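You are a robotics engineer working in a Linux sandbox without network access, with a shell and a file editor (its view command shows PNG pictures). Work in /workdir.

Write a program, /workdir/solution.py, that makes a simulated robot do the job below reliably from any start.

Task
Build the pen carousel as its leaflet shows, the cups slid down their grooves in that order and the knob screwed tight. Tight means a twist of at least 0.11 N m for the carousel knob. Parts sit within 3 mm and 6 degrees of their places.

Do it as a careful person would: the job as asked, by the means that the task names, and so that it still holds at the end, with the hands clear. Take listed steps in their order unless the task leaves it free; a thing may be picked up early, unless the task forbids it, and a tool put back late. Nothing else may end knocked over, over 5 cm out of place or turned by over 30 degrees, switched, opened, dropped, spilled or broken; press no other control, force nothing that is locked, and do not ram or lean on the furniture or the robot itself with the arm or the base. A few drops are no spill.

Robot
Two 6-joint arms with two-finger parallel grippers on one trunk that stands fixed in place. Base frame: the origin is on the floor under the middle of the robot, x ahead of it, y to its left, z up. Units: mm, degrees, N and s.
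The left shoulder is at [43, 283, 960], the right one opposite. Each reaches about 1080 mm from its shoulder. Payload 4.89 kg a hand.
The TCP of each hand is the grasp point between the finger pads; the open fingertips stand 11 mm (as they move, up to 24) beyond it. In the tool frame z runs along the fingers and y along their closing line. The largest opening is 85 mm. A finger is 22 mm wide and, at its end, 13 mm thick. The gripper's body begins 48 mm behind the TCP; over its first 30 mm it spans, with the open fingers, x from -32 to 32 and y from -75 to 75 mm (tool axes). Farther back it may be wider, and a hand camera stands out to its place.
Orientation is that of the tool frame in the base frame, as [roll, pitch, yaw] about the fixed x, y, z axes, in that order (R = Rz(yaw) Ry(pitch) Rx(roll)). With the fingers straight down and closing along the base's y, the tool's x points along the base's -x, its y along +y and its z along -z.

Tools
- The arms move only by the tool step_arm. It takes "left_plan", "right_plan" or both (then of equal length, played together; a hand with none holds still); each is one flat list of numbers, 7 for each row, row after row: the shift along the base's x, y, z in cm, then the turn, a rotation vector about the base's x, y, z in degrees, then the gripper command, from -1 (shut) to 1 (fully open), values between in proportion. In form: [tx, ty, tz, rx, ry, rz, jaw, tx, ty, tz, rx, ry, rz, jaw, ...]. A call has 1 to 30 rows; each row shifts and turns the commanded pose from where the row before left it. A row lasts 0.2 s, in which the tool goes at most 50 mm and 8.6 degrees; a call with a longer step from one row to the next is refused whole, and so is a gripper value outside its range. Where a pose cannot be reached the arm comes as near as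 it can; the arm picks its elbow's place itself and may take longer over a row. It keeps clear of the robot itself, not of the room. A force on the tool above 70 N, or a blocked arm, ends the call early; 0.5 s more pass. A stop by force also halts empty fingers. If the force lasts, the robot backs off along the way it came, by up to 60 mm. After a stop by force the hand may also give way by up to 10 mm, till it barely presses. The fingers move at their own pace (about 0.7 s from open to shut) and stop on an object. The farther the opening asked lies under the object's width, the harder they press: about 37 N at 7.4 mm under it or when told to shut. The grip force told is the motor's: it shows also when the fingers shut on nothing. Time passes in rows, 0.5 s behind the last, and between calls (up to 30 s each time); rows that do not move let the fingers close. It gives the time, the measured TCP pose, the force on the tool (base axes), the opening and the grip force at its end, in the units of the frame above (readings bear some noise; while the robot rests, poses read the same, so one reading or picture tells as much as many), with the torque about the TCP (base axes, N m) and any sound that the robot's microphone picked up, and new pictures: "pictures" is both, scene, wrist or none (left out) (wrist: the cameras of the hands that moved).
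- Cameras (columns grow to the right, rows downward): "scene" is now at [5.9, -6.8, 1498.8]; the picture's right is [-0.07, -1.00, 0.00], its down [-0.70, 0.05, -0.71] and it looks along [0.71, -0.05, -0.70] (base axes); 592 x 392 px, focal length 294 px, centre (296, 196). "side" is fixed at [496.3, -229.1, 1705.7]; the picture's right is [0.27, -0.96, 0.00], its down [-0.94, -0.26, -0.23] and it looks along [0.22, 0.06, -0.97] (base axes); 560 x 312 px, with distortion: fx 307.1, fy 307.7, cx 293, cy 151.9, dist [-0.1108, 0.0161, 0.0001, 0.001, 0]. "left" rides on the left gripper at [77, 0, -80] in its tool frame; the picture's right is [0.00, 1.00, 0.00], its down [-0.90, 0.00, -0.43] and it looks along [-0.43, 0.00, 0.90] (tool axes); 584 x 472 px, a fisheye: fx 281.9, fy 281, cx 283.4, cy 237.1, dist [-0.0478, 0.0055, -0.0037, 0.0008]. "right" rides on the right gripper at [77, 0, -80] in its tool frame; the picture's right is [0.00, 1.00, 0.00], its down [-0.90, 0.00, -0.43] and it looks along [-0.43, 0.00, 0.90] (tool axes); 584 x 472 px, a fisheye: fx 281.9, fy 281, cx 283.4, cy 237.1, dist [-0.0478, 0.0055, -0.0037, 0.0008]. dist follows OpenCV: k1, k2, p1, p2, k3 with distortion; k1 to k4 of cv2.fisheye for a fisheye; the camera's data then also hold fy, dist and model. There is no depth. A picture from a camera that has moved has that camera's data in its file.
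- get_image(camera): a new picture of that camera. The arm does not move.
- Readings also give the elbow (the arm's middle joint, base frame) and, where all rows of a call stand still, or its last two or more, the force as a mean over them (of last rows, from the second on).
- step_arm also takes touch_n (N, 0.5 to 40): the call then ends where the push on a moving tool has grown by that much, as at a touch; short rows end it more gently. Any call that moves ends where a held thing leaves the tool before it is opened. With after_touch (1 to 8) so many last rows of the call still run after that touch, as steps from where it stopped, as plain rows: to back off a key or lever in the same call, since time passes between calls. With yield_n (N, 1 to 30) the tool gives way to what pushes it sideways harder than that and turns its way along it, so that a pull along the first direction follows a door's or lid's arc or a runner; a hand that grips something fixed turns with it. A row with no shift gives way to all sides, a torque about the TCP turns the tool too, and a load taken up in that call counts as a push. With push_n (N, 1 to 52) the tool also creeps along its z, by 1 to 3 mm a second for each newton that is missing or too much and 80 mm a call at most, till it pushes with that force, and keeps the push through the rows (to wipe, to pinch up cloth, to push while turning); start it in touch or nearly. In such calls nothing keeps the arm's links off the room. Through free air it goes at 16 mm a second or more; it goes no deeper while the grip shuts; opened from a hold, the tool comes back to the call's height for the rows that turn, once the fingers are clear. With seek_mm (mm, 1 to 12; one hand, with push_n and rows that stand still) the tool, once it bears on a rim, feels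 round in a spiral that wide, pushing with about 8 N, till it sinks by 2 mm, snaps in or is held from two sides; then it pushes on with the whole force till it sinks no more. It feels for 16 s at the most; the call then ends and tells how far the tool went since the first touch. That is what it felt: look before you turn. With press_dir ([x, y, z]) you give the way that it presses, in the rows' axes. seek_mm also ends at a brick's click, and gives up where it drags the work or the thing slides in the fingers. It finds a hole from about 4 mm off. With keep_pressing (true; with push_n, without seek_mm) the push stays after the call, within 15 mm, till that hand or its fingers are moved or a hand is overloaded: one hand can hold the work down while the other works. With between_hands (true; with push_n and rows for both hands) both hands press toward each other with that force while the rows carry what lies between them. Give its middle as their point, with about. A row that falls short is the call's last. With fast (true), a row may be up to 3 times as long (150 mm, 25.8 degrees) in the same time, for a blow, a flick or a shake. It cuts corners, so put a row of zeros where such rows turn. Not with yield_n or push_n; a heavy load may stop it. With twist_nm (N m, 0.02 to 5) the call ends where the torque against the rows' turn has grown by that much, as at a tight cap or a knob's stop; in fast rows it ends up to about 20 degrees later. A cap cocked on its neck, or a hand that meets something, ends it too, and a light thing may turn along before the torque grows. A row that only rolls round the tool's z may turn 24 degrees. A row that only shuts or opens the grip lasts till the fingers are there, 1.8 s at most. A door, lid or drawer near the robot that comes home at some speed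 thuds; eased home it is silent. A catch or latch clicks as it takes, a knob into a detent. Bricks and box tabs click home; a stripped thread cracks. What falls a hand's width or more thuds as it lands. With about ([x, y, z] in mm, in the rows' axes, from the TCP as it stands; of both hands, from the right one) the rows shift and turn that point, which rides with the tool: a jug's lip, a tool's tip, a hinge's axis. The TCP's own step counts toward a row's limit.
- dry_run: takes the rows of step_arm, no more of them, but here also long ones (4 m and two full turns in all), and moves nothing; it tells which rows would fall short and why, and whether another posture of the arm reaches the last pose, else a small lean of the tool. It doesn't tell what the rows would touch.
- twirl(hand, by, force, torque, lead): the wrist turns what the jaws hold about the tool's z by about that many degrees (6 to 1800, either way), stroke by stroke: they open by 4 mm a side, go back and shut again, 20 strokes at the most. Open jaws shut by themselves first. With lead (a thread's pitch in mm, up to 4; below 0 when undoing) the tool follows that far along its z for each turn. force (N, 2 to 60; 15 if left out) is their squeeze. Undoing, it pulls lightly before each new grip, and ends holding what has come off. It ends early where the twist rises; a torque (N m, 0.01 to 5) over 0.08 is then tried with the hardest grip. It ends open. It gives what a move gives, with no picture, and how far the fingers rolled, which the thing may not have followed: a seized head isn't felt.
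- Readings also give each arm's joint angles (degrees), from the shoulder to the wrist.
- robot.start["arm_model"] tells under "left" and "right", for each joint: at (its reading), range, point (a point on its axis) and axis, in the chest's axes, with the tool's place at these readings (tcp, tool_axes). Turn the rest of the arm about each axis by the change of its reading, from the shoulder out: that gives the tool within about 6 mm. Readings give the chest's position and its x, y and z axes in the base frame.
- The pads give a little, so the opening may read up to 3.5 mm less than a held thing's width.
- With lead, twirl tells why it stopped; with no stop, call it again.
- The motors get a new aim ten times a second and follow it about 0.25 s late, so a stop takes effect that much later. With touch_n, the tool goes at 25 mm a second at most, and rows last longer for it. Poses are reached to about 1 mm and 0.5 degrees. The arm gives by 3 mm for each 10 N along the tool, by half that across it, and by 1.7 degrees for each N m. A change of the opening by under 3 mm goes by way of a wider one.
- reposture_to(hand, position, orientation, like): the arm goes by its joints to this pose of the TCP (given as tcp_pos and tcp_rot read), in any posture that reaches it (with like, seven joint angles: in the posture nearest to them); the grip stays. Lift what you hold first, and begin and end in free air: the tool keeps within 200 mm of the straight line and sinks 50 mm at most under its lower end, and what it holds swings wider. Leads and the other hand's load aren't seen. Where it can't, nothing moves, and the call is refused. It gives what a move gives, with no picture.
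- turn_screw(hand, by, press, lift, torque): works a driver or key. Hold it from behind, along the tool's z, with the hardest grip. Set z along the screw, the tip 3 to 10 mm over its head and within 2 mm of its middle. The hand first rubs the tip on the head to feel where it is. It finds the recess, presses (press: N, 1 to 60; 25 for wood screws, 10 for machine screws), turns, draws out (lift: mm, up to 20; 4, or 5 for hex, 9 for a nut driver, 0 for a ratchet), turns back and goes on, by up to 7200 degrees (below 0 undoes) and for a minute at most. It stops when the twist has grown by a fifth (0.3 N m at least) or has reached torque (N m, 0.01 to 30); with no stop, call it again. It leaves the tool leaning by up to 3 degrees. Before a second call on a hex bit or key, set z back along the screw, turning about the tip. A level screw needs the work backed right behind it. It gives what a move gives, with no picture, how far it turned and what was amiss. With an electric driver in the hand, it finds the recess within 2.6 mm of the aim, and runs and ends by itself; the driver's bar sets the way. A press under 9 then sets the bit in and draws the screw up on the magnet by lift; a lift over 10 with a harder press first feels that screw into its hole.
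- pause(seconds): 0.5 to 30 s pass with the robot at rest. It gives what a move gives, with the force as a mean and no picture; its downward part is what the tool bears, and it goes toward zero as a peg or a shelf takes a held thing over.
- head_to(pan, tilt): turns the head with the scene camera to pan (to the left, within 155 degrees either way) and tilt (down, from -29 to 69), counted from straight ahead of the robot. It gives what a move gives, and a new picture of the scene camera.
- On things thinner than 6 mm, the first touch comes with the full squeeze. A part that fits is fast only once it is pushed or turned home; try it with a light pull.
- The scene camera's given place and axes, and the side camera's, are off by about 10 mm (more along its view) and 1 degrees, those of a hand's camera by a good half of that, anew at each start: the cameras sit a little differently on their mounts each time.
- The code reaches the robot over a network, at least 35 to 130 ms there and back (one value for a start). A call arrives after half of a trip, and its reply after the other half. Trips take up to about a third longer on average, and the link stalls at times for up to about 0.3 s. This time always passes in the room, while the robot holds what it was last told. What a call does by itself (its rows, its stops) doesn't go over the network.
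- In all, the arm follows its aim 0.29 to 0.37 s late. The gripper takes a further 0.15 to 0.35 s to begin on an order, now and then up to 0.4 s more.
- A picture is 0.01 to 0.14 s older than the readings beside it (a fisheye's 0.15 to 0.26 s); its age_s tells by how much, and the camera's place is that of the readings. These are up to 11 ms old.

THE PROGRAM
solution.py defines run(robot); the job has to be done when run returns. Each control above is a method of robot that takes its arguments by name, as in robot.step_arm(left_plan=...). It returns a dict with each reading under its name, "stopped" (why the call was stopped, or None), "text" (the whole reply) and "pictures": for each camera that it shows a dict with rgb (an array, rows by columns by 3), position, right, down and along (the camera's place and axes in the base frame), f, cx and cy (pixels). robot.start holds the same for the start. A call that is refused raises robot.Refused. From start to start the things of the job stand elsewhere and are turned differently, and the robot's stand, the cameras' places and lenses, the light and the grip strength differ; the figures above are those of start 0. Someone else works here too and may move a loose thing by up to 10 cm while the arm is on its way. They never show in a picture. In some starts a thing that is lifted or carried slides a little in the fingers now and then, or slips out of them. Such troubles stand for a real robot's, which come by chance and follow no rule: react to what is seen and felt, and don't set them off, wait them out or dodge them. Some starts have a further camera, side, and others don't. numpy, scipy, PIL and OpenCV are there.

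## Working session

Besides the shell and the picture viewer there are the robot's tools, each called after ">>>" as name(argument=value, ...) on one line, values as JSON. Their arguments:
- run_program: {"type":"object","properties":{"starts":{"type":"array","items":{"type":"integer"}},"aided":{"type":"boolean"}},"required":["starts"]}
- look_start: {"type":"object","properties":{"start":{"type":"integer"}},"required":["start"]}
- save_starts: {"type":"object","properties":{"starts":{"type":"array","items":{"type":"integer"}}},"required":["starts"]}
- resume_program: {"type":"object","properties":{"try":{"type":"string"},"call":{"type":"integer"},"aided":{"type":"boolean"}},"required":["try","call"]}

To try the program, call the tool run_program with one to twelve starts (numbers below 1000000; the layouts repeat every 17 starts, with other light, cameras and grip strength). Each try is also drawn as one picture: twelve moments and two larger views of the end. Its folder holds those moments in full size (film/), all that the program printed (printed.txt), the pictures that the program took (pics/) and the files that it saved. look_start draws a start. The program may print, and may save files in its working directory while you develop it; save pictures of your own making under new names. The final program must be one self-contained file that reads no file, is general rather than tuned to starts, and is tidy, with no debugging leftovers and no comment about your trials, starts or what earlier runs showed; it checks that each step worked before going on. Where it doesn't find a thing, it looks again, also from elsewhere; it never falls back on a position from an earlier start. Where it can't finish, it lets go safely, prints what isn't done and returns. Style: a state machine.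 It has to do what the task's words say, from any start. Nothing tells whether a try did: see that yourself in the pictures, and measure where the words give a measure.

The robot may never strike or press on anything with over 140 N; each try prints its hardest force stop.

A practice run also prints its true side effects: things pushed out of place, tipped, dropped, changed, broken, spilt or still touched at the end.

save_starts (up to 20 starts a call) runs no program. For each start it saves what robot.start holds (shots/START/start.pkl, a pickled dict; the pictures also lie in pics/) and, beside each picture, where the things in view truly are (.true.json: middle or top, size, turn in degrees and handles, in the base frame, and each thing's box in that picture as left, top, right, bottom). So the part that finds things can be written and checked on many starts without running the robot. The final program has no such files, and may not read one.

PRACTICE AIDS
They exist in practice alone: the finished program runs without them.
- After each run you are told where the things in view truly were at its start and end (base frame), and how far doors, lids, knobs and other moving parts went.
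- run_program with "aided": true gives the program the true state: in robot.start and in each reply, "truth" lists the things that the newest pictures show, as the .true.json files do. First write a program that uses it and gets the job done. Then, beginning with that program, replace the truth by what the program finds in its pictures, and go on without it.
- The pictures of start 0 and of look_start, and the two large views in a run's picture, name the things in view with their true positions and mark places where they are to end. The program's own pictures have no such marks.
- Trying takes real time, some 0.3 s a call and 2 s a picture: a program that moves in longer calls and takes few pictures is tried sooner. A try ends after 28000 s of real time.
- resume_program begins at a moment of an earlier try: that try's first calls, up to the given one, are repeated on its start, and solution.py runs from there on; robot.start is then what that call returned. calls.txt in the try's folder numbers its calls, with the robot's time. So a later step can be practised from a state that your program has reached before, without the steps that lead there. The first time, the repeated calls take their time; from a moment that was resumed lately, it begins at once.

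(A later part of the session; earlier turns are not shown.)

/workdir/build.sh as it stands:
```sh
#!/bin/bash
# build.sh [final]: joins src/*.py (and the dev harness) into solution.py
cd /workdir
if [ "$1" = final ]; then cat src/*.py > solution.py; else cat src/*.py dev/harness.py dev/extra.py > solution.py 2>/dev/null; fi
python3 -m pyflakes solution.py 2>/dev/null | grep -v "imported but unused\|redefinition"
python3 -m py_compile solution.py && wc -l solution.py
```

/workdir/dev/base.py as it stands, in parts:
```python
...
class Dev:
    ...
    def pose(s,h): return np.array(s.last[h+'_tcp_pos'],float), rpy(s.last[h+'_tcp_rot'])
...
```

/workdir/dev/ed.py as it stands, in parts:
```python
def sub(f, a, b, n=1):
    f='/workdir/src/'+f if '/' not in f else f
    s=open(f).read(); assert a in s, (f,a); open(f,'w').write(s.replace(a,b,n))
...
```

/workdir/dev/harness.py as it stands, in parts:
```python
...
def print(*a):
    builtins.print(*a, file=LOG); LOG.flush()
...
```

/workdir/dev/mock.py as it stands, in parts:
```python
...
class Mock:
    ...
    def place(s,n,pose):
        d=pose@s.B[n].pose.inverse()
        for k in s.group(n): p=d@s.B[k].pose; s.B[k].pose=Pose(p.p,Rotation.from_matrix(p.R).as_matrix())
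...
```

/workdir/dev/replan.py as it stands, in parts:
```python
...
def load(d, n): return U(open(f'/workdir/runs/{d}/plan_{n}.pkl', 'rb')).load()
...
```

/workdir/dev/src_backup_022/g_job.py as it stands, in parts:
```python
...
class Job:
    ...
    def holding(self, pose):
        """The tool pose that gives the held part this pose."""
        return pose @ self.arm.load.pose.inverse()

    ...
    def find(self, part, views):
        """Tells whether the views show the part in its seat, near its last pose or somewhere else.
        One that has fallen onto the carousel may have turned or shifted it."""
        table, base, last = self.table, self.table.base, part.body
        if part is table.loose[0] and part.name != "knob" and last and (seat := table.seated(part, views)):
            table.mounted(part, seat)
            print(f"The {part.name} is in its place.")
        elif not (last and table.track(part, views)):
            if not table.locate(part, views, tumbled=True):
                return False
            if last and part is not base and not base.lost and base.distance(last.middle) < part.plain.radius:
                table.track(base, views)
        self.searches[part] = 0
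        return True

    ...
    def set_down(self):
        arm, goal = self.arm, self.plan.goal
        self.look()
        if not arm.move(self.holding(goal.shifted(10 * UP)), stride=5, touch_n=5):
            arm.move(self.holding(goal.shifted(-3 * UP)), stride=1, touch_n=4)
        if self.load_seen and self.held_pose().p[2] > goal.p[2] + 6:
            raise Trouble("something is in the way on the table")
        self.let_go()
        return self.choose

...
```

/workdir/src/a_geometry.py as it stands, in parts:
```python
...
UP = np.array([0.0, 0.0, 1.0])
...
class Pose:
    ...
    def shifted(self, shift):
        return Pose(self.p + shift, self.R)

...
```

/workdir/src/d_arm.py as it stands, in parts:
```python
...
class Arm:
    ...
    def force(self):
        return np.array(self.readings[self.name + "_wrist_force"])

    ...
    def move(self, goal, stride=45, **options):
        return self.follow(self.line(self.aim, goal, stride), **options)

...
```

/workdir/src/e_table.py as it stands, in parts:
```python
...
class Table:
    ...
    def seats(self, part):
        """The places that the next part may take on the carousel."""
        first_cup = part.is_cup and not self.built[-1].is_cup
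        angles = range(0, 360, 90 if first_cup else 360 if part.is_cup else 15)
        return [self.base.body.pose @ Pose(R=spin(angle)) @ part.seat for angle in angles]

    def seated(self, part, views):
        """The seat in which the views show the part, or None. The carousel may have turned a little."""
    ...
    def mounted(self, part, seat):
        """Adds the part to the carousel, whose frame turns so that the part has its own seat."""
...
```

View /workdir/runs/024_start125/film.png

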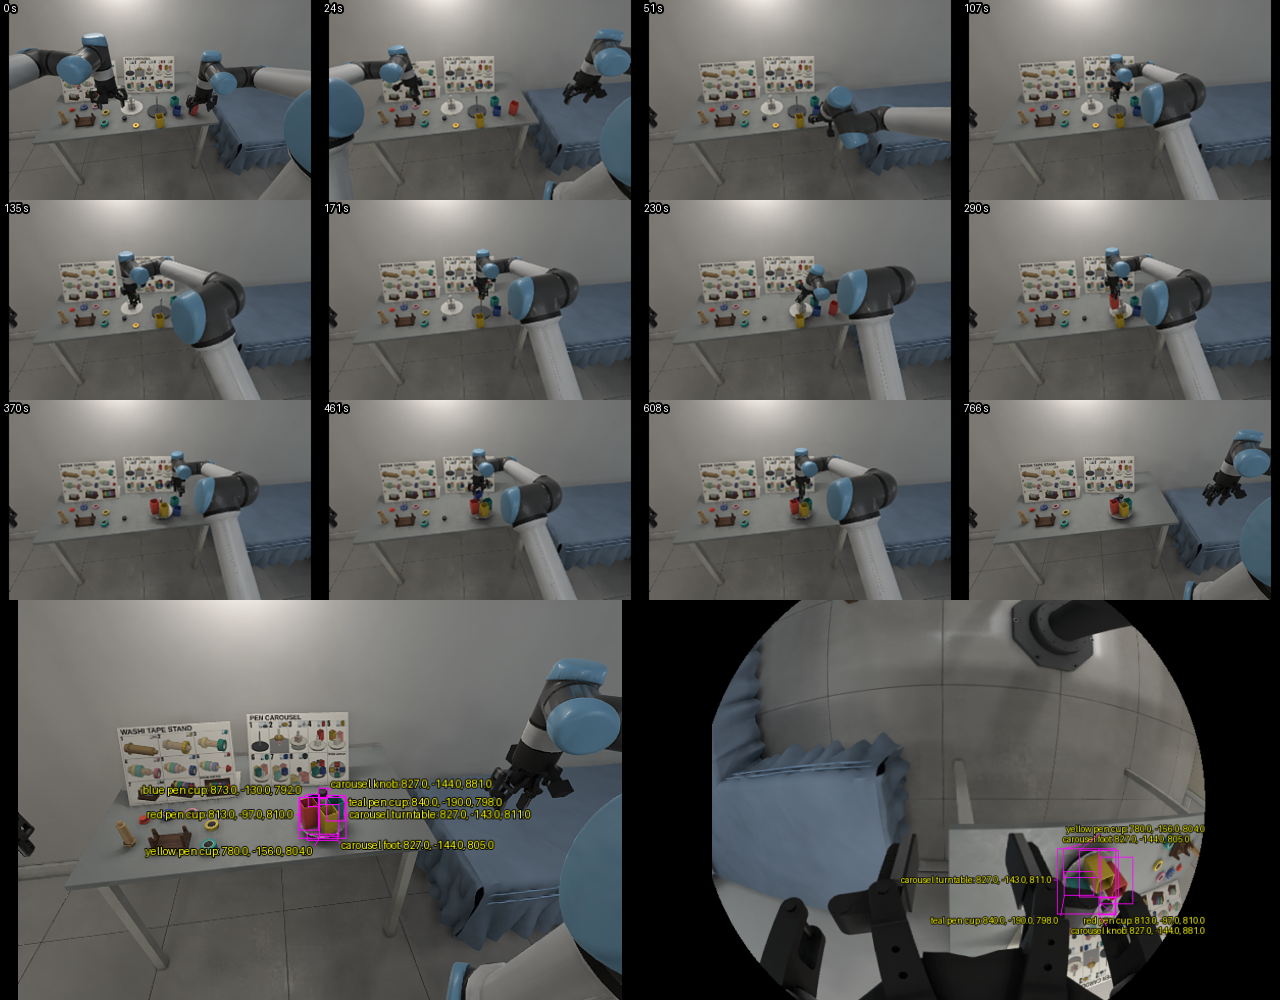

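```bash
cd /workdir && grep -n "" runs/024_start125/trace.txt | sed -n 10,45p | cut -c1-200; echo ......; grep -B14 -A8 "seated blue cup False" runs/024_start125/trace.txt | cut -c1-200; echo ......; grep -B14 -A6 "seated blue cup False" runs/024_start121/trace.txt | cut -c1-200; grep -h "seated.*True" runs/024_*/trace.txt | cut -c1-120 | sort -k2,2 | awk '{print}' | grep -E "blue|teal"
```

```text
10:   table 729.5996646896233 [array([ 76.5 ,  -1.04, -77.18]), array([ 78.16,  -6.72, -83.6 ])]
11:   plan right foot mounts=False cost 21 lean 0->0 roll 47->49 from [ 842. -115.  730.] to [ 828. -140.  730.] cpu 1.3
12:[44 t=65] approach right foot
13:   track foot True [0.78 0.65] [ 842.13 -114.86  729.45]  
14:[49 t=103] take right foot
15:   # 50 step_arm 5  [841.0, -114.2, 866.8] F [-0.1, 0.5, -0.7] M [0.0, 0.0, 0.03] 
16:[53 t=111] carry right foot
17:[56 t=115] set_down right foot
18:   load True [0.77 0.61] at [ -3.82   0.39 142.22] step [ 2.07  3.25 -3.58 -0.33  0.23  0.  ] w 9.7 
19:   # 59 step_arm 5 STOP [825.5, -144.7, 881.4] F [0.1, 0.4, -11.6] M [0.0, 0.01, 0.0] depth -9.6
20:set_down: something is in the way on the table
21:[59 t=118] recover right foot
22:   plan right foot mounts=False cost 1 lean 0->0 roll 49->49 from [ 827. -140.  739.] to [ 828. -140.  730.] cpu 0.4
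23:[59 t=118] carry right foot
24:[61 t=120] set_down right foot
25:   load True [0.77 0.55] at [ -2.78   0.68 146.43] step [-0.78 -0.72 -4.26 -1.68  0.92  0.03] w 9.7 
26:   # 64 step_arm 5  [822.8, -147.1, 886.7] F [-0.4, 0.8, -11.3] M [-0.03, 0.02, 0.02] depth -10.7
27:   # 65 step_arm 4 STOP [824.9, -147.4, 875.3] F [1.8, -0.3, -8.7] M [-0.11, -0.01, 0.04] depth 0.6
28:[67 t=130] seek right ['foot']
29:   track foot True [0.79 0.64] [ 826.94 -143.66  729.63]  
30:   plan right ring mounts=True cost 21 lean 0->0 roll 95->94 from [726.  42. 730.] to [ 827. -144.  746.] cpu 1.0
31:[69 t=131] approach right ring
32:   track ring True [0.76 0.85] [726.06  41.56 729.87]  
33:[74 t=140] take right ring
34:   # 75 step_arm 5  [725.0, 40.5, 755.1] F [0.3, 0.1, 0.0] M [0.0, -0.02, 0.02] 
35:[78 t=147] carry right ring
36:   load True [0.65 0.89] at [-0.31  0.26 23.82] step [-0.01  0.26  0.5  -1.3  -0.33 -0.  ] w 41.1 
37:   vantage load at [827. -99. 900.] goal [ 827. -144.  746.] from [726.  42. 730.]
38:   track foot True [0.72 0.69] [ 827.17 -143.76  729.65]  
39:[85 t=158] mate right ring
40:   load True [0.63 0.89] at [-0.6   0.16 24.14] step [ 0.03  0.27 -0.25  0.08  0.21  0.01] w 41.1 
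41:   track foot True [0.78 0.69] [ 826.93 -143.73  729.58]  
42:   # 94 step_arm 2.5  [826.0, -145.7, 897.1] F [0.6, 0.7, -0.5] M [0.0, 0.0, 0.01] depth 7.6
43:[94 t=171] slide right ring
44:   # 95 step_arm 8  [826.7, -144.7, 834.7] F [3.4, -0.6, 1.2] M [0.01, -0.08, 0.02] depth 70.0
45:[97 t=179] seek right ['ring']
......
   track blue cup True [0.76 0.57] [ 798.97 -255.78  730.13]  [ 1.6 -2.4 -0.8 -1.7 -1.5 -4.9 -4.2 -5.8]
[247 t=432] take right blue cup
   # 248 step_arm 5  [799.8, -255.4, 793.2] F [0.1, -0.7, 0.1] M [0.03, -0.04, 0.01] 
[253 t=442] carry right blue cup
   load True [0.82 0.77] at [-0.91 -0.04 64.77] step [ 0.11  0.77 -1.39 -0.44  0.5   0.04] w 50.1 
   vantage load at [ 892. -124.  834.] goal [ 877. -130.  760.] from [ 799. -256.  730.]
   track foot True [0.77 0.67] [ 827.26 -143.58  731.03]  
[258 t=453] mate right blue cup
   load True [0.78 0.73] at [-0.84  0.01 64.74] step [-0.08  0.03  0.03 -0.01  0.03  0.15] w 50.1 
   track foot True [0.8  0.59] [ 827.44 -143.83  731.16]  
   # 265 step_arm 2.5  [875.8, -130.5, 873.4] F [-0.2, 1.0, -1.5] M [-0.02, -0.04, 0.0] depth 5.2
[265 t=465] slide right blue cup
   # 266 step_arm 8  [875.5, -129.7, 823.8] F [-0.3, -0.9, 2.4] M [-0.14, 0.05, 0.02] depth 54.8
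[268 t=471] seek right ['blue cup']
   seated blue cup False [0.8  0.59] [-0.26 -0.24 -2.88  0.06  1.55 -0.94]
   track blue cup True [0.83 0.86] [ 871.61 -129.35  760.55]  [ 1.6 -3.1 -0.8 -2.1 -2.2 -5.9 -4.8 -7.1]
   plan right blue cup mounts=True cost 40 lean 1->4 roll 6->5 from [ 872. -129.  761.] to [ 876. -130.  760.] cpu 0.1
[270 t=472] approach right blue cup
   track blue cup True [0.83 0.85] [ 872.42 -129.72  760.27]  [ 1.6 -3.9 -0.8 -2.3 -2.8 -6.8 -5.4 -8.5]
[275 t=477] take right blue cup
   # 276 step_arm 5  [876.8, -128.6, 823.7] F [-0.8, -0.3, -0.1] M [0.0, 0.0, 0.0] 
[281 t=488] carry right blue cup
   load True [0.8  0.76] at [-0.98 -0.91 65.14] step [ 4.22 -0.15 -1.31 -0.56 -2.94 -0.2 ] w 50.2 
......
   track blue cup True [0.8  0.81] [ 836.7  -300.89  729.12]  [ 2.  -1.4 -0.3 -1.1 -1.5 -4.5 -3.6 -4.7]
[224 t=401] take right blue cup
   # 225 step_arm 5  [835.9, -300.9, 792.5] F [0.8, -1.0, 0.0] M [0.0, 0.0, -0.01] 
[228 t=408] carry right blue cup
   load True [0.77 0.68] at [-0.01  0.07 64.48] step [ 0.18  0.57 -0.62  0.25 -0.28 -0.21] w 50.1 
   vantage load at [762.   8. 834.] goal [760. -12. 759.] from [ 837. -301.  729.]
   track foot True [0.77 0.51] [756.25 -62.62 730.08]  
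[235 t=421] mate right blue cup
   load True [0.73 0.6 ] at [ 0.37  0.38 64.17] step [-0.33 -0.36  0.3  -0.1   0.2   0.34] w 50.1 
   track foot True [0.78 0.56] [756.21 -62.62 730.16]  
   # 245 step_arm 2.5  [759.9, -9.7, 871.3] F [0.6, -0.4, 0.0] M [-0.02, 0.02, -0.01] depth 6.3
[245 t=436] slide right blue cup
   # 246 step_arm 8  [760.1, -11.5, 822.8] F [0.3, -0.2, 1.1] M [0.05, 0.04, -0.02] depth 54.8
[248 t=442] seek right ['blue cup']
   seated blue cup False [0.78 0.56] [-0.06 -0.46 -2.52 -1.08  0.26  0.45]
   track blue cup True [0.79 0.81] [759.49 -16.73 759.43]  [ 2.  -2.1 -0.3 -1.6 -2.1 -5.6 -4.3 -6. ]
   plan right blue cup mounts=True cost 36 lean 12->8 roll 61->62 from [759. -17. 759.] to [760. -12. 760.] cpu 0.2
[250 t=443] approach right blue cup
   track blue cup True [0.8  0.83] [760.29 -13.86 759.75]  [ 2.1 -2.4 -0.3 -1.8 -2.9 -6.5 -5.1 -7. ]
[255 t=448] take right blue cup
   # 256 step_arm 5  [759.5, -10.8, 822.7] F [-0.4, -0.1, 0.1] M [-0.02, -0.01, 0.0] 
   seated blue cup True [0.74 0.76] [-0.02 -0.01  0.1  -0.08 -0.08  0.15]
   seated blue cup True [0.78 0.67] [0.16 0.01 0.17 0.03 0.02 0.45]
   seated blue cup True [0.8  0.73] [-0.11  0.2  -0.64 -0.78  0.18  0.15]
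   seated blue cup True [0.81 0.66] [ 0.14 -0.01  0.83  0.21 -0.38 -0.07]
   seated blue cup True [0.81 0.66] [ 0.16  0.14 -0.03  0.28  0.18  0.31]
   seated blue cup True [0.82 0.68] [ 0.01 -0.01  0.61  0.16  0.29  0.6 ]
   seated blue cup True [0.82 0.73] [-0.09  0.02 -0.06  0.63  0.69 -0.64]
   seated blue cup True [0.83 0.73] [-0.2  -0.24  0.34  0.22  0.24 -0.13]
   seated blue cup True [0.84 0.84] [ 0.54  0.12 -1.05  0.05 -0.22  0.58]
   seated teal cup True [0.79 0.74] [-0.23 -0.21  0.18  0.07  0.61 -0.27]
   seated teal cup True [0.8  0.72] [-0.26  0.16  0.21  0.26  0.35  0.31]
   seated teal cup True [0.8  0.74] [-0.36 -0.42 -0.4  -0.11 -0.36 -0.05]
   seated teal cup True [0.8  0.76] [-0.02 -0.53 -0.85  0.05  0.37  0.19]
   seated teal cup True [0.81 0.6 ] [ 0.38  0.07  0.42  0.07 -0.03 -0.15]
   seated teal cup True [0.81 0.72] [-0.46 -0.3   0.07 -0.36 -0.26 -0.44]
   seated teal cup True [0.81 0.74] [-0.08 -0.45 -1.21 -1.08  0.08  0.96]
   seated teal cup True [0.82 0.61] [-0.13 -0.26 -0.11 -0.26  0.18 -0.24]
   seated teal cup True [0.82 0.69] [-0.2  -0.06 -0.23 -0.02 -0.08 -0.13]
```

```bash
cd /workdir && grep -B3 -A22 "left the tool" runs/024_start124/trace.txt | cut -c1-200; echo; grep -B12 -A12 "does not sit" runs/024_start124/trace.txt | cut -c1-200; echo ....; grep -B3 -A16 "left the tool" runs/024_start120/trace.txt | cut -c1-200; cat runs/024_start125/printed.txt; ls runs/024_start125
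```

```text
[139 t=258] take right yellow cup
   # 140 step_arm 5  [900.3, -244.9, 818.1] F [0.2, 0.2, -0.7] M [0.04, 0.02, 0.01] 
[144 t=267] carry right yellow cup
carry: stopped in row 4 (right hand): the held thing left the tool; the commanded pose is now the measured one
[145 t=272] recover right yellow cup
[147 t=275] seek right ['yellow cup']
   seated yellow cup False [-0.07 -1.  ] [-0.02 -0.    0.02  0.05 -0.21  0.01]
   track yellow cup False [-0.02 -1.  ] [ 899.54 -247.9   820.43]  [ 1.5 -0.4 -0.5 -1.3 -2.4 -3.3 -2.3 -2.9]
   locate yellow cup True [ 900.63 -247.31  730.17] tilt 0  [ 0.   0.   0.   0.  -0.9 -1.  -0.9 -1. ]
[149 t=276] examine right []
   track yellow cup True [0.77 0.85] [ 901.03 -246.99  729.97]  [ 0.6 -0.3  0.  -0.9 -1.6 -2.5 -1.5 -1.9]
[153 t=286] examine right []
   track yellow cup True [0.84 0.94] [ 900.15 -247.49  729.8 ]  [ 1.6 -0.9  0.  -0.9 -1.7 -3.  -2.  -2.7]
   plan right yellow cup mounts=True cost 27 lean 0->0 roll 31->131 from [ 900. -247.  730.] to [721. -52. 760.] cpu 0.1
[156 t=294] approach right yellow cup
   track yellow cup True [0.82 0.82] [ 900.7  -247.45  730.04]  [ 2.1 -0.9  0.  -0.9 -2.4 -3.9 -2.6 -3.5]
[160 t=302] take right yellow cup
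   # 161 step_arm 5  [899.8, -246.9, 816.9] F [0.8, 1.1, 0.2] M [0.01, 0.02, -0.01] 
[165 t=311] carry right yellow cup
   load True [0.62 0.76] at [-0.67  0.45 94.32] step [-0.93 -0.46  0.94  0.61  0.67 -0.37] w 50.4 
   vantage load at [706. -41. 828.] goal [721. -52. 760.] from [ 901. -247.  730.]
   track foot True [0.67 0.76] [765.1  -77.75 730.8 ]  
[172 t=325] mate right yellow cup
   load True [0.83 0.77] at [-1.15  0.24 94.54] step [-0.31  0.42 -0.22  0.19  0.12 -0.19] w 50.4 
   track foot True [0.72 0.8 ] [765.15 -77.67 731.05]  
   # 181 step_arm 2.5  [719.7, -51.1, 903.1] F [-0.4, -1.0, -1.1] M [0.0, 0.0, 0.01] depth 5.5

   track blue cup False [ 0.04 -1.  ] [ 679.66 -211.69  729.79]  [ 1.1 -2.5 -0.9 -2.4 -1.8 -5.3 -4.1 -5.4]
   locate blue cup True [ 623.08 -256.64  729.96] tilt 0  [ 0.  -0.2 -0.3  0.  -0.4 -0.5 -0.7 -0.6]
[222 t=406] examine right []
   track blue cup True [0.83 0.83] [ 622.58 -256.95  729.76]  [ 1.1 -0.2 -0.2 -0.5 -0.2 -1.7 -1.6 -1.3]
   plan right blue cup mounts=True cost 39 lean 0->0 roll -8->138 from [ 623. -257.  730.] to [ 810. -103.  760.] cpu 0.2
[226 t=415] approach right blue cup
   track blue cup True [0.87 0.79] [ 622.56 -256.96  730.15]  [ 1.1 -0.5 -0.9 -0.9 -0.9 -2.8 -2.7 -2.4]
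[230 t=422] take right blue cup
   # 231 step_arm 5  [622.1, -256.4, 794.9] F [0.8, 0.4, 0.1] M [0.02, 0.0, -0.01] 
[236 t=431] carry right blue cup
   load True [0.69 0.84] at [-0.82  0.83 78.18] step [-0.05 -0.38  0.44 -0.35 -0.2   0.02] w 49.9 
   vantage load at [ 689. -200.  820.] goal [ 810. -103.  760.] from [ 623. -257.  730.]
carry: the blue cup does not sit in the fingers as it did
[243 t=444] recover right blue cup
   plan right blue cup mounts=False cost 5 lean 1->0 roll 143->145 from [ 689. -200.  820.] to [ 663. -225.  730.] cpu 0.3
[243 t=444] carry right blue cup
[245 t=448] set_down right blue cup
   load True [0.81 0.85] at [-0.94  0.33 78.81] step [ 0.15  0.49 -0.63  0.23 -0.32  0.34] w 49.9 
   # 248 step_arm 5  [664.5, -225.1, 816.5] F [-0.2, -0.9, -0.9] M [-0.01, -0.01, -0.01] depth 76.4
   # 249 step_arm 4 STOP [664.1, -226.1, 806.7] F [0.5, -0.2, -0.1] M [-0.01, 0.05, 0.01] depth 86.2
[251 t=457] seek right ['blue cup']
   seated blue cup False [-0.02 -1.  ] [-0.45  0.09  1.61  0.01 -0.49 -1.5 ]
   track blue cup True [0.81 0.76] [ 664.68 -226.98  729.87]  [ 1.1 -0.7 -1.4 -1.1 -1.6 -3.8 -3.9 -3.4]
   plan right blue cup mounts=True cost 24 lean 0->0 roll -36->-42 from [ 665. -227.  730.] to [ 810. -103.  760.] cpu 0.1
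[253 t=458] approach right blue cup
....
[231 t=420] take right blue cup
   # 232 step_arm 5  [887.7, -333.8, 792.9] F [-0.9, 0.4, -0.1] M [0.0, 0.02, 0.01] 
[235 t=428] carry right blue cup
carry: stopped in row 18 (right hand): the held thing left the tool; the commanded pose is now the measured one
[237 t=435] recover right blue cup
[239 t=438] seek right ['blue cup']
   seated blue cup False [-0.01 -1.  ] [0. 0. 0. 0. 0. 0.]
   track blue cup False [-0.07 -1.  ] [ 769.31 -220.69  753.9 ]  [ 1.2 -1.6 -1.3 -1.3 -2.2 -4.9 -4.9 -5.2]
   locate blue cup True [ 799.37 -203.46  729.14] tilt 0  [ 0.  -0.5 -0.3 -0.  -0.8 -0.9 -1.1 -1.2]
[241 t=440] examine right []
   track blue cup True [0.86 0.71] [ 798.85 -202.32  728.81]  [ 0.  -0.5 -0.8 -0.7 -1.4 -2.2 -2.2 -1.9]
[245 t=446] examine right []
   track blue cup True [0.83 0.89] [ 799.47 -202.71  728.69]  [ 0.8 -1.  -0.8 -0.7 -1.3 -2.9 -2.9 -3.2]
   plan right blue cup mounts=True cost 24 lean 0->0 roll -58->-34 from [ 799. -203.  729.] to [802. -42. 760.] cpu 0.1
[249 t=456] approach right blue cup
   track blue cup True [0.81 0.73] [ 798.75 -202.85  729.35]  [ 1.3 -1.6 -0.8 -1.  -1.6 -4.  -3.7 -4.5]
[253 t=462] take right blue cup
   # 254 step_arm 5  [798.2, -202.7, 791.9] F [-0.9, -0.8, 0.0] M [0.0, -0.02, -0.01] 
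[257 t=470] carry right blue cup
   load True [0.78 0.7 ] at [-0.61  0.16 65.4 ] step [ 0.76  0.04 -2.12 -0.34 -0.61 -0.38] w 49.9 
built 7 t 765.7
calls.txt
film
film.png
log.pkl
pics
plan_44.pkl
plan_59.pkl
printed.txt
solution.py
trace.txt
```

```bash
cd /workdir && cat dev/ed.py && PYTHONPATH=dev python3 - <<'E'
from ed import *
sub('g_job.py', '''        """Tells whether the views show the part in its seat, near its last pose or somewhere else.
        One that has fallen onto the carousel may have turned or shifted it."""
        table, base, last = self.table, self.table.base, part.body
        if part is table.loose[0] and part.name != "knob" and last and (seat := table.seated(part, views)):
            table.mounted(part, seat)
            print(f"The {part.name} is in its place.")
        elif not''', '''        """Tells whether the views show the part in its seat, near its last pose or somewhere else.
        One that was let go at its seat is looked at from three sides before it is sought elsewhere;
        one that has fallen onto the carousel may have turned or shifted it."""
        table, base, last = self.table, self.table.base, part.body
        due = part is table.loose[0] and part.name != "knob" and last is not None
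        if due and (seat := table.seated(part, views)):
            table.mounted(part, seat)
            print(f"The {part.name} is in its place.")
        elif due and len(views) < 3 and any(np.linalg.norm(seat.p - last.pose.p) < 8 for seat in table.seats(part)):
            return False
        elif not''')
sub('g_job.py', '''        if not arm.move(self.holding(goal.shifted(10 * UP)), stride=5, touch_n=5):
            arm.move(self.holding(goal.shifted(-3 * UP)), stride=1, touch_n=4)
''', '''        touch = 4 + 0.4 * abs(arm.force[2])    # a heavy part shakes the readings more
        if not arm.move(self.holding(goal.shifted(10 * UP)), stride=5, touch_n=touch + 1):
            arm.move(self.holding(goal.shifted(-3 * UP)), stride=1, touch_n=touch)
''')
E
./build.sh; grep -h "twirl\|rolled" runs/024_start1{18,19,22}/trace.txt | cut -c1-200; python3 - <<'E'
import pickle
f=open('/workdir/runs/024_start118/log.pkl','rb')
while True:
    try: n,kw,r=pickle.load(f)
    except EOFError: break
    if n=='twirl': print(kw); print('\n'.join(l for l in r['text'].split('\n') if 'joint' not in l and 'left_' not in l and 'chest' not in l)[:900]); print()
E
```

```text
def sub(f, a, b, n=1):
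    f='/workdir/src/'+f if '/' not in f else f
    s=open(f).read(); assert a in s, (f,a); open(f,'w').write(s.replace(a,b,n))
def between(f, a, b, new):
    f='/workdir/src/'+f if '/' not in f else f
    s=open(f).read(); i=s.index(a); j=s.index(b,i+1) if b else len(s); open(f,'w').write(s[:i]+new+s[j:])
2000 solution.py
   # 279 ['fingers rolled: 720.0']
   # 279 twirl   [749.3, -198.1, 904.7] F [0.0, -0.1, -1.4] M [-0.03, -0.03, 0.0] 
   # 284 ['fingers rolled: 720.0']
   # 284 twirl   [749.3, -197.8, 900.1] F [1.1, -0.2, 0.0] M [-0.02, -0.02, 0.0] 
   # 289 ['fingers rolled: 720.0']
   # 289 twirl   [748.7, -197.8, 897.6] F [-0.3, -1.0, -0.4] M [0.03, -0.04, 0.01] 
   # 293 ['fingers rolled: 197.0']
   # 293 twirl  STOP [748.9, -197.2, 896.0] F [0.4, 0.1, -0.1] M [-0.02, -0.01, -0.03] 
   # 293 ['fingers rolled: 720.0']
   # 293 twirl   [734.2, -96.6, 904.5] F [-0.3, -0.3, -0.7] M [0.0, -0.01, 0.04] 
   # 300 ['fingers rolled: 720.0']
   # 300 twirl   [734.2, -96.1, 899.6] F [-0.1, 0.0, 0.8] M [0.02, -0.01, 0.02] 
   # 304 ['fingers rolled: 720.0']
   # 304 twirl   [734.2, -95.6, 897.3] F [0.5, 0.0, -1.1] M [-0.01, 0.03, -0.01] 
   # 308 ['fingers rolled: 245.0']
   # 308 twirl  STOP [734.2, -96.3, 896.2] F [-0.2, 0.6, 0.3] M [0.01, 0.02, -0.01] 
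   # 292 ['fingers rolled: 720.0']
   # 292 twirl   [730.1, -60.1, 900.8] F [0.0, -0.1, -0.4] M [0.03, -0.03, -0.02] 
   # 296 ['fingers rolled: 720.0']
   # 296 twirl   [730.2, -60.0, 897.2] F [-0.3, -0.3, 0.9] M [-0.01, 0.0, 0.01] 
   # 303 ['fingers rolled: 672.0']
   # 303 twirl  STOP [730.3, -60.5, 895.8] F [0.4, -0.7, -1.6] M [-0.03, -0.01, -0.01] 
{'hand': 'right', 'by': 720, 'lead': 1.25, 'force': 15, 'torque': 0.2}
time: 546.8
right_tcp_pos: [749.3, -198.1, 904.7]
right_tcp_rot: [179.5, 0.3, 106.2]
right_wrist_force: [0.0, -0.1, -1.4]
right_mean force: [0.2, 0.0, -0.05]
right_moment: [-0.03, -0.03, 0.0]
right_gripper_width: 46.1
right_grip_force: 0.0
right_elbow: [305.4, -382.0, 1303.6]
head pan, tilt: [-6.0, 43.7]
fingers rolled: 720.0
strokes: 5

{'hand': 'right', 'by': 720, 'lead': 1.25, 'force': 15, 'torque': 0.2}
time: 606.1
right_tcp_pos: [749.3, -197.8, 900.1]
right_tcp_rot: [-179.7, 0.6, 106.3]
right_wrist_force: [1.1, -0.2, 0.0]
right_mean force: [-0.15, -0.05, -0.21]
right_moment: [-0.02, -0.02, 0.0]
right_gripper_width: 46.2
right_grip_force: 0.0
right_elbow: [311.9, -379.4, 1301.2]
head pan, tilt: [-6.0, 43.7]
fingers rolled: 720.0
strokes: 5

{'hand': 'right', 'by': 720, 'lead': 1.25, 'force': 15, 'torque': 0.2}
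time: 664.7
right_tcp_pos: [748.7, -197.8, 897.6]
right_tcp_rot: [179.0, -0.3, 107.1]
right_wrist_force: [-0.3, -1.0, -0.4]
right_mean force: [-0.03, -0.1, -0.2]
right_moment: [0.03, -0.04, 0.01]
right_gripper_width: 46.1
right_grip_force: 0.1
right_elbow: [307.9, -380.3, 1301.6]
head pan, tilt: [-6.0, 43.7]
fingers rolled: 720.0
strokes: 5

{'hand': 'right', 'by': 720, 'lead': 1.25, 'force': 15, 'torque': 0.2}
time: 696.5
right_tcp_pos: [748.9, -197.2, 896.0]
right_tcp_rot: [-179.9, -0.2, 93.4]
right_wrist_force: [0.4, 0.1, -0.1]
right_mean force: [-0.19, 0.11, -0.11]
right_moment: [-0.02, -0.01, -0.03]
right_gripper_width: 45.9
right_grip_force: 0.1
right_elbow: [311.8, -381.3, 1295.8]
head pan, tilt: [-6.0, 43.7]
fingers rolled: 197.0
strokes: 3
stopped: the twist at the wrist rose to the torque asked for
```

>>> run_program(starts=[127,128,129,130,131,132,133,134,135,136,137,138], aided=false)

```text
start 127: the program ran to its end; ended at 710 s after 308 calls; force stops 0; side effects: none; picture: runs/025_start127/film.png
truly, at the start (base frame, mm): carousel foot middle [839.0, -122.0, 805.0], turned 56.0 degrees; bearing ring middle [636.0, -56.0, 734.0], turned 85.0 degrees; carousel turntable middle [842.0, 130.0, 786.0], turned -180.0 degrees; red pen cup middle [800.0, -280.0, 780.0], turned -41.0 degrees; yellow pen cup middle [664.0, -208.0, 774.0], turned -49.0 degrees; teal pen cup middle [900.0, -453.0, 768.0], turned 68.0 degrees; blue pen cup middle [744.0, -418.0, 762.0], turned -102.0 degrees; carousel knob middle [625.0, 51.0, 743.0], turned 110.0 degrees; teal washi tape roll middle [670.0, 250.0, 742.0], turned -90.0 degrees; yellow washi tape roll middle [780.0, 255.0, 737.0], turned -90.0 degrees; tape stand middle [710.0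, 380.0, 761.0], turned -90.0 degrees
truly, at the end (base frame, mm): carousel foot middle [816.0, -115.0, 805.0], turned 55.0 degrees; bearing ring middle [815.0, -115.0, 750.0], turned 74.0 degrees; carousel turntable middle [816.0, -115.0, 811.0], turned 163.0 degrees; red pen cup middle [862.0, -130.0, 810.0], turned -19.0 degrees; yellow pen cup middle [830.0, -69.0, 804.0], turned 74.0 degrees; teal pen cup middle [770.0, -102.0, 798.0], turned 163.0 degrees; blue pen cup middle [802.0, -161.0, 792.0], turned -107.0 degrees; carousel knob middle [815.0, -115.0, 881.0], turned -169.0 degrees; tape spindle middle [730.0, 520.0, 783.0], turned -90.0 degrees; tape stand middle [710.0, 380.0, 761.0], turned -90.0 degrees
built 7 t 709.6

start 128: the program ran to its end; ended at 663 s after 294 calls; force stops 0; side effects: none; picture: runs/025_start128/film.png
truly, at the start (base frame, mm): carousel foot middle [749.0, -46.0, 805.0], turned -80.0 degrees; bearing ring middle [628.0, 76.0, 734.0], turned -78.0 degrees; carousel turntable middle [798.0, 149.0, 786.0], turned -96.0 degrees; red pen cup middle [881.0, -9.0, 780.0], turned -48.0 degrees; yellow pen cup middle [787.0, -333.0, 774.0], turned 29.0 degrees; teal pen cup middle [655.0, -261.0, 768.0], turned -99.0 degrees; blue pen cup middle [835.0, -217.0, 762.0], turned 79.0 degrees; carousel knob middle [665.0, 210.0, 743.0], turned -113.0 degrees; teal washi tape roll middle [670.0, 300.0, 742.0], turned -90.0 degrees; yellow washi tape roll middle [780.0, 305.0, 737.0], turned -90.0 degrees; tape stand middle [710.0, 430.0, 761.0], turned -90.0 degrees; pink washi tape roll middle [860.0, 390.0, 737.0], turned -90.0 degrees
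truly, at the end (base frame, mm): carousel foot middle [749.0, -46.0, 805.0], turned -81.0 degrees; bearing ring middle [749.0, -46.0, 750.0], turned -75.0 degrees; carousel turntable middle [748.0, -46.0, 811.0], turned -120.0 degrees; red pen cup middle [790.0, -69.0, 810.0], turned -30.0 degrees; yellow pen cup middle [773.0, -4.0, 804.0], turned 60.0 degrees; teal pen cup middle [707.0, -22.0, 798.0], turned 150.0 degrees; blue pen cup middle [725.0, -89.0, 792.0], turned -119.0 degrees; carousel knob middle [749.0, -46.0, 881.0], turned -35.0 degrees; tape spindle middle [730.0, 570.0, 783.0], turned -90.0 degrees; tape stand middle [710.0, 430.0, 761.0], turned -90.0 degrees; teal washi tape roll middle [670.0, 300.0, 742.0], turned -90.0 degrees
built 7 t 663.1

start 129: the program ran to its end; ended at 662 s after 295 calls; force stops 0; side effects: none; picture: runs/025_start129/film.png
truly, at the start (base frame, mm): carousel foot middle [845.0, -143.0, 805.0], turned -67.0 degrees; bearing ring middle [637.0, 21.0, 734.0], turned 153.0 degrees; carousel turntable middle [782.0, 84.0, 786.0], turned -74.0 degrees; red pen cup middle [837.0, -307.0, 780.0], turned -60.0 degrees; yellow pen cup middle [627.0, 129.0, 774.0], turned 10.0 degrees; teal pen cup middle [674.0, -198.0, 768.0], turned 72.0 degrees; blue pen cup middle [691.0, -302.0, 762.0], turned 156.0 degrees; carousel knob middle [640.0, 223.0, 743.0], turned -158.0 degrees; teal washi tape roll middle [670.0, 300.0, 742.0], turned -90.0 degrees; yellow washi tape roll middle [780.0, 305.0, 737.0], turned -90.0 degrees
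truly, at the end (base frame, mm): carousel foot middle [826.0, -139.0, 805.0], turned -84.0 degrees; bearing ring middle [827.0, -139.0, 750.0], turned 134.0 degrees; carousel turntable middle [826.0, -139.0, 811.0], turned -107.0 degrees; red pen cup middle [812.0, -186.0, 810.0], turned -106.0 degrees; yellow pen cup middle [873.0, -154.0, 804.0], turned -17.0 degrees; teal pen cup middle [840.0, -93.0, 798.0], turned 73.0 degrees; blue pen cup middle [780.0, -125.0, 792.0], turned 163.0 degrees; carousel knob middle [826.0, -139.0, 881.0], turned -96.0 degrees; tape spindle middle [730.0, 570.0, 783.0], turned -90.0 degrees; tape stand middle [710.0, 430.0, 761.0], turned -90.0 degrees; teal washi tape roll middle [670.0, 300.0, 742.0], turned -90.0 degrees
built 7 t 661.7

start 130: the program ran to its end; ended at 685 s after 281 calls; force stops 0; side effects: none; picture: runs/025_start130/film.png
truly, at the start (base frame, mm): carousel foot middle [662.0, -70.0, 805.0], turned 33.0 degrees; bearing ring middle [717.0, -248.0, 734.0], turned -177.0 degrees; carousel turntable middle [813.0, 152.0, 786.0], turned -158.0 degrees; red pen cup middle [829.0, -117.0, 780.0], turned -110.0 degrees; yellow pen cup middle [903.0, -223.0, 774.0], turned 104.0 degrees; teal pen cup middle [805.0, -310.0, 768.0], turned -131.0 degrees; blue pen cup middle [641.0, -254.0, 762.0], turned 120.0 degrees; carousel knob middle [665.0, 179.0, 743.0], turned -122.0 degrees; teal washi tape roll middle [670.0, 300.0, 742.0], turned -90.0 degrees; yellow washi tape roll middle [780.0, 305.0, 737.0], turned -90.0 degrees; tape stand middle [710.0, 430.0, 761.0], turned -90.0 degrees; pink washi tape roll middle [860.0, 390.0, 737.0], turned -90.0 degrees; blue washi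 tape roll middle [860.0, 475.0, 740.0], turned -90.0 degrees; tape spindle middle [730.0, 570.0, 783.0], turned -90.0 degrees
truly, at the end (base frame, mm): carousel foot middle [662.0, -70.0, 805.0], turned 32.0 degrees; bearing ring middle [662.0, -70.0, 750.0], turned 144.0 degrees; carousel turntable middle [663.0, -70.0, 811.0], turned 178.0 degrees; red pen cup middle [661.0, -118.0, 810.0], turned -92.0 degrees; yellow pen cup middle [711.0, -72.0, 804.0], turned -2.0 degrees; teal pen cup middle [664.0, -22.0, 798.0], turned 88.0 degrees; blue pen cup middle [614.0, -69.0, 792.0], turned 178.0 degrees; carousel knob middle [662.0, -70.0, 881.0], turned -15.0 degrees; tape spindle middle [730.0, 570.0, 783.0], turned -90.0 degrees; tape stand middle [710.0, 430.0, 761.0], turned -90.0 degrees; teal washi tape roll middle [670.0, 300.0, 742.0], turned -90.0 degrees
built 7 t 685.4

start 131: the program ran to its end; ended at 771 s after 334 calls; force stops 0; side effects: none; picture: runs/025_start131/film.png
truly, at the start (base frame, mm): carousel foot middle [730.0, -60.0, 805.0], turned -90.0 degrees; bearing ring middle [906.0, -113.0, 734.0], turned -145.0 degrees; carousel turntable middle [841.0, 122.0, 786.0], turned -91.0 degrees; red pen cup middle [652.0, -367.0, 780.0], turned 61.0 degrees; yellow pen cup middle [660.0, -226.0, 774.0], turned -62.0 degrees; teal pen cup middle [855.0, -203.0, 768.0], turned -77.0 degrees; blue pen cup middle [737.0, -398.0, 762.0], turned 9.0 degrees; carousel knob middle [625.0, 6.0, 743.0], turned 180.0 degrees; teal washi tape roll middle [670.0, 300.0, 742.0], turned -90.0 degrees; yellow washi tape roll middle [780.0, 305.0, 737.0], turned -90.0 degrees
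truly, at the end (base frame, mm): carousel foot middle [730.0, -60.0, 805.0], turned -93.0 degrees; bearing ring middle [730.0, -60.0, 750.0], turned -153.0 degrees; carousel turntable middle [730.0, -60.0, 811.0], turned -107.0 degrees; red pen cup middle [744.0, -14.0, 810.0], turned 73.0 degrees; yellow pen cup middle [684.0, -47.0, 804.0], turned 163.0 degrees; teal pen cup middle [715.0, -106.0, 798.0], turned -107.0 degrees; blue pen cup middle [777.0, -74.0, 792.0], turned -17.0 degrees; carousel knob middle [730.0, -60.0, 881.0], turned -74.0 degrees; tape spindle middle [730.0, 570.0, 783.0], turned -90.0 degrees; tape stand middle [710.0, 430.0, 761.0], turned -90.0 degrees; teal washi tape roll middle [670.0, 300.0, 742.0], turned -90.0 degrees
built 7 t 770.5

start 132: the program ran to its end; ended at 701 s after 315 calls; force stops 0; side effects: none; picture: runs/025_start132/film.png
truly, at the start (base frame, mm): carousel foot middle [790.0, -99.0, 805.0], turned 63.0 degrees; bearing ring middle [952.0, -19.0, 734.0], turned -2.0 degrees; carousel turntable middle [874.0, 106.0, 786.0], turned 177.0 degrees; red pen cup middle [851.0, -259.0, 780.0], turned 66.0 degrees; yellow pen cup middle [735.0, -391.0, 774.0], turned 110.0 degrees; teal pen cup middle [934.0, -356.0, 768.0], turned -83.0 degrees; blue pen cup middle [827.0, -346.0, 762.0], turned 80.0 degrees; carousel knob middle [738.0, 128.0, 743.0], turned 104.0 degrees; teal washi tape roll middle [720.0, 300.0, 742.0], turned -90.0 degrees; yellow washi tape roll middle [830.0, 305.0, 737.0], turned -90.0 degrees
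truly, at the end (base frame, mm): carousel foot middle [790.0, -99.0, 805.0], turned 63.0 degrees; bearing ring middle [790.0, -99.0, 750.0], turned -3.0 degrees; carousel turntable middle [790.0, -99.0, 811.0], turned 164.0 degrees; red pen cup middle [802.0, -52.0, 810.0], turned 76.0 degrees; yellow pen cup middle [743.0, -86.0, 804.0], turned 164.0 degrees; teal pen cup middle [776.0, -145.0, 798.0], turned -106.0 degrees; blue pen cup middle [836.0, -111.0, 792.0], turned -16.0 degrees; carousel knob middle [790.0, -99.0, 881.0], turned 90.0 degrees; tape spindle middle [780.0, 570.0, 783.0], turned -90.0 degrees; tape stand middle [760.0, 430.0, 761.0], turned -90.0 degrees
built 7 t 700.9

start 133: the program ran to its end; ended at 639 s after 290 calls; force stops 0; side effects: none; picture: runs/025_start133/film.png
truly, at the start (base frame, mm): carousel foot middle [743.0, -62.0, 805.0], turned 2.0 degrees; bearing ring middle [665.0, 204.0, 734.0], turned -91.0 degrees; carousel turntable middle [815.0, 135.0, 786.0], turned -70.0 degrees; red pen cup middle [895.0, -30.0, 780.0], turned 17.0 degrees; yellow pen cup middle [737.0, -224.0, 774.0], turned 43.0 degrees; teal pen cup middle [878.0, -159.0, 768.0], turned -161.0 degrees; blue pen cup middle [721.0, -306.0, 762.0], turned -7.0 degrees; carousel knob middle [603.0, 41.0, 743.0], turned 115.0 degrees; teal washi tape roll middle [670.0, 300.0, 742.0], turned -90.0 degrees; yellow washi tape roll middle [780.0, 305.0, 737.0], turned -90.0 degrees; tape stand middle [710.0, 430.0, 761.0], turned -90.0 degrees; pink washi tape roll middle [860.0, 390.0, 737.0], turned -90.0 degrees; blue washi tape roll middle [860.0, 475.0, 740.0], turned -90.0 degrees; tape spindle middle [730.0, 570.0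, 783.0], turned -90.0 degrees
truly, at the end (base frame, mm): carousel foot middle [743.0, -62.0, 805.0], turned 2.0 degrees; bearing ring middle [744.0, -62.0, 750.0], turned -106.0 degrees; carousel turntable middle [743.0, -62.0, 811.0], turned -93.0 degrees; red pen cup middle [791.0, -64.0, 810.0], turned -3.0 degrees; yellow pen cup middle [746.0, -13.0, 804.0], turned 87.0 degrees; teal pen cup middle [694.0, -59.0, 798.0], turned 177.0 degrees; blue pen cup middle [740.0, -109.0, 792.0], turned -93.0 degrees; carousel knob middle [743.0, -62.0, 881.0], turned 99.0 degrees; tape spindle middle [730.0, 570.0, 783.0], turned -90.0 degrees; tape stand middle [710.0, 430.0, 761.0], turned -90.0 degrees; teal washi tape roll middle [670.0, 300.0, 742.0], turned -90.0 degrees
built 7 t 638.5

start 134: the program ran to its end; ended at 873 s after 370 calls; force stops 0; side effects: none; picture: runs/025_start134/film.png
truly, at the start (base frame, mm): carousel foot middle [889.0, -59.0, 805.0], turned 93.0 degrees; bearing ring middle [719.0, -61.0, 734.0], turned 63.0 degrees; carousel turntable middle [907.0, 149.0, 786.0], turned -75.0 degrees; red pen cup middle [991.0, -202.0, 780.0], turned 123.0 degrees; yellow pen cup middle [739.0, 39.0, 774.0], turned 69.0 degrees; teal pen cup middle [780.0, -186.0, 768.0], turned 33.0 degrees; blue pen cup middle [746.0, -331.0, 762.0], turned 108.0 degrees; carousel knob middle [750.0, 109.0, 743.0], turned -175.0 degrees; teal washi tape roll middle [770.0, 300.0, 742.0], turned -90.0 degrees; yellow washi tape roll middle [880.0, 305.0, 737.0], turned -90.0 degrees; tape stand middle [810.0, 430.0, 761.0], turned -90.0 degrees; pink washi tape roll middle [960.0, 390.0, 737.0], turned -90.0 degrees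; tape spindle middle [830.0, 570.0, 783.0], turned -90.0 degrees; blue washi tape roll middle [960.0, 475.0, 740.0], turned -90.0 degrees
truly, at the end (base frame, mm): carousel foot middle [828.0, -140.0, 805.0], turned 77.0 degrees; bearing ring middle [828.0, -140.0, 750.0], turned 43.0 degrees; carousel turntable middle [828.0, -140.0, 811.0], turned -60.0 degrees; red pen cup middle [852.0, -182.0, 810.0], turned -60.0 degrees; yellow pen cup middle [870.0, -116.0, 804.0], turned 30.0 degrees; teal pen cup middle [805.0, -98.0, 798.0], turned 120.0 degrees; blue pen cup middle [787.0, -164.0, 792.0], turned -150.0 degrees; carousel knob middle [828.0, -140.0, 881.0], turned -95.0 degrees
built 7 t 873.4

start 135: the program ran to its end; ended at 702 s after 305 calls; force stops 0; side effects: none; picture: runs/025_start135/film.png
truly, at the start (base frame, mm): carousel foot middle [749.0, -197.0, 805.0], turned -95.0 degrees; bearing ring middle [922.0, -201.0, 734.0], turned 134.0 degrees; carousel turntable middle [846.0, 67.0, 786.0], turned 3.0 degrees; red pen cup middle [781.0, -416.0, 780.0], turned 122.0 degrees; yellow pen cup middle [912.0, -308.0, 774.0], turned -6.0 degrees; teal pen cup middle [670.0, 2.0, 768.0], turned 81.0 degrees; blue pen cup middle [692.0, -325.0, 762.0], turned -59.0 degrees; carousel knob middle [695.0, 115.0, 743.0], turned 147.0 degrees; teal washi tape roll middle [720.0, 200.0, 742.0], turned -90.0 degrees; yellow washi tape roll middle [830.0, 205.0, 737.0], turned -90.0 degrees; tape stand middle [760.0, 330.0, 761.0], turned -90.0 degrees; pink washi tape roll middle [910.0, 290.0, 737.0], turned -90.0 degrees
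truly, at the end (base frame, mm): carousel foot middle [749.0, -197.0, 805.0], turned -104.0 degrees; bearing ring middle [749.0, -197.0, 750.0], turned 104.0 degrees; carousel turntable middle [749.0, -197.0, 811.0], turned -5.0 degrees; red pen cup middle [753.0, -149.0, 810.0], turned 84.0 degrees; yellow pen cup middle [701.0, -193.0, 804.0], turned 175.0 degrees; teal pen cup middle [744.0, -246.0, 798.0], turned -96.0 degrees; blue pen cup middle [797.0, -201.0, 792.0], turned -5.0 degrees; carousel knob middle [749.0, -197.0, 881.0], turned -122.0 degrees; tape spindle middle [780.0, 470.0, 783.0], turned -90.0 degrees
built 7 t 702.2

start 136: the program ran to its end; ended at 688 s after 307 calls; force stops 0; side effects: none; picture: runs/025_start136/film.png
truly, at the start (base frame, mm): carousel foot middle [734.0, -96.0, 805.0], turned -98.0 degrees; bearing ring middle [623.0, 72.0, 734.0], turned -10.0 degrees; carousel turntable middle [804.0, 123.0, 786.0], turned -73.0 degrees; red pen cup middle [725.0, -291.0, 780.0], turned -96.0 degrees; yellow pen cup middle [849.0, -241.0, 774.0], turned 151.0 degrees; teal pen cup middle [904.0, -85.0, 768.0], turned 76.0 degrees; blue pen cup middle [639.0, -237.0, 762.0], turned -132.0 degrees; carousel knob middle [654.0, 199.0, 743.0], turned 172.0 degrees; teal washi tape roll middle [670.0, 300.0, 742.0], turned -90.0 degrees; yellow washi tape roll middle [780.0, 305.0, 737.0], turned -90.0 degrees; tape stand middle [710.0, 430.0, 761.0], turned -90.0 degrees; pink washi tape roll middle [860.0, 390.0, 737.0], turned -90.0 degrees; blue washi tape roll middle [860.0, 475.0, 740.0], turned -90.0 degrees; tape spindle middle [730.0, 570.0, 783.0], turned -90.0 degrees
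truly, at the end (base frame, mm): carousel foot middle [734.0, -96.0, 805.0], turned -98.0 degrees; bearing ring middle [735.0, -96.0, 750.0], turned -17.0 degrees; carousel turntable middle [734.0, -97.0, 811.0], turned -90.0 degrees; red pen cup middle [735.0, -145.0, 810.0], turned -91.0 degrees; yellow pen cup middle [784.0, -96.0, 804.0], turned 0.0 degrees; teal pen cup middle [735.0, -48.0, 798.0], turned 90.0 degrees; blue pen cup middle [686.0, -96.0, 792.0], turned 179.0 degrees; carousel knob middle [734.0, -96.0, 881.0], turned -81.0 degrees; tape spindle middle [730.0, 570.0, 783.0], turned -90.0 degrees; tape stand middle [710.0, 430.0, 761.0], turned -90.0 degrees; teal washi tape roll middle [670.0, 300.0, 742.0], turned -90.0 degrees
built 7 t 688.3

start 137: the program ran to its end; ended at 190 s after 100 calls; force stops 0; side effects: none; picture: runs/025_start137/film.png
truly, at the start (base frame, mm): carousel foot middle [753.0, -27.0, 805.0], turned -94.0 degrees; bearing ring middle [617.0, -29.0, 734.0], turned 50.0 degrees; carousel turntable middle [833.0, 172.0, 786.0], turned -89.0 degrees; red pen cup middle [661.0, -270.0, 780.0], turned 118.0 degrees; yellow pen cup middle [639.0, -179.0, 774.0], turned 109.0 degrees; teal pen cup middle [804.0, -166.0, 768.0], turned 174.0 degrees; blue pen cup middle [892.0, -335.0, 762.0], turned -179.0 degrees; carousel knob middle [695.0, 158.0, 743.0], turned -102.0 degrees; teal washi tape roll middle [670.0, 300.0, 742.0], turned -90.0 degrees; yellow washi tape roll middle [780.0, 305.0, 737.0], turned -90.0 degrees
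truly, at the end (base frame, mm): carousel foot middle [753.0, -27.0, 805.0], turned -94.0 degrees; bearing ring middle [753.0, -27.0, 750.0], turned 44.0 degrees; carousel turntable middle [848.0, 116.0, 786.0], turned -103.0 degrees; red pen cup middle [661.0, -270.0, 780.0], turned 118.0 degrees; yellow pen cup middle [639.0, -179.0, 774.0], turned 109.0 degrees; teal pen cup middle [804.0, -166.0, 768.0], turned 174.0 degrees; blue pen cup middle [892.0, -335.0, 762.0], turned -179.0 degrees; carousel knob middle [695.0, 158.0, 743.0], turned -102.0 degrees; tape spindle middle [730.0, 570.0, 783.0], turned -90.0 degrees; tape stand middle [710.0, 430.0, 761.0], turned -90.0 degrees; teal washi tape roll middle [670.0, 300.0, 742.0], turned -90.0 degrees
built 1 t 189.9

start 138: the program ran to its end; ended at 722 s after 332 calls; force stops 0; side effects: none; picture: runs/025_start138/film.png
truly, at the start (base frame, mm): carousel foot middle [757.0, -63.0, 805.0], turned -87.0 degrees; bearing ring middle [768.0, -204.0, 734.0], turned -56.0 degrees; carousel turntable middle [821.0, 137.0, 786.0], turned -72.0 degrees; red pen cup middle [669.0, -271.0, 780.0], turned 169.0 degrees; yellow pen cup middle [644.0, -190.0, 774.0], turned -94.0 degrees; teal pen cup middle [910.0, -134.0, 768.0], turned -108.0 degrees; blue pen cup middle [834.0, -301.0, 762.0], turned 10.0 degrees; carousel knob middle [682.0, 63.0, 743.0], turned 87.0 degrees; teal washi tape roll middle [670.0, 300.0, 742.0], turned -90.0 degrees; yellow washi tape roll middle [780.0, 305.0, 737.0], turned -90.0 degrees; tape stand middle [710.0, 430.0, 761.0], turned -90.0 degrees
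truly, at the end (base frame, mm): carousel foot middle [757.0, -63.0, 805.0], turned -87.0 degrees; bearing ring middle [757.0, -63.0, 750.0], turned -31.0 degrees; carousel turntable middle [757.0, -63.0, 811.0], turned -97.0 degrees; red pen cup middle [763.0, -15.0, 810.0], turned 82.0 degrees; yellow pen cup middle [709.0, -57.0, 804.0], turned 172.0 degrees; teal pen cup middle [752.0, -112.0, 798.0], turned -96.0 degrees; blue pen cup middle [806.0, -69.0, 792.0], turned -6.0 degrees; carousel knob middle [757.0, -63.0, 881.0], turned -133.0 degrees; tape spindle middle [730.0, 570.0, 783.0], turned -90.0 degrees; tape stand middle [710.0, 430.0, 761.0], turned -90.0 degrees; teal washi tape roll middle [670.0, 300.0, 742.0], turned -90.0 degrees
built 7 t 721.8
```

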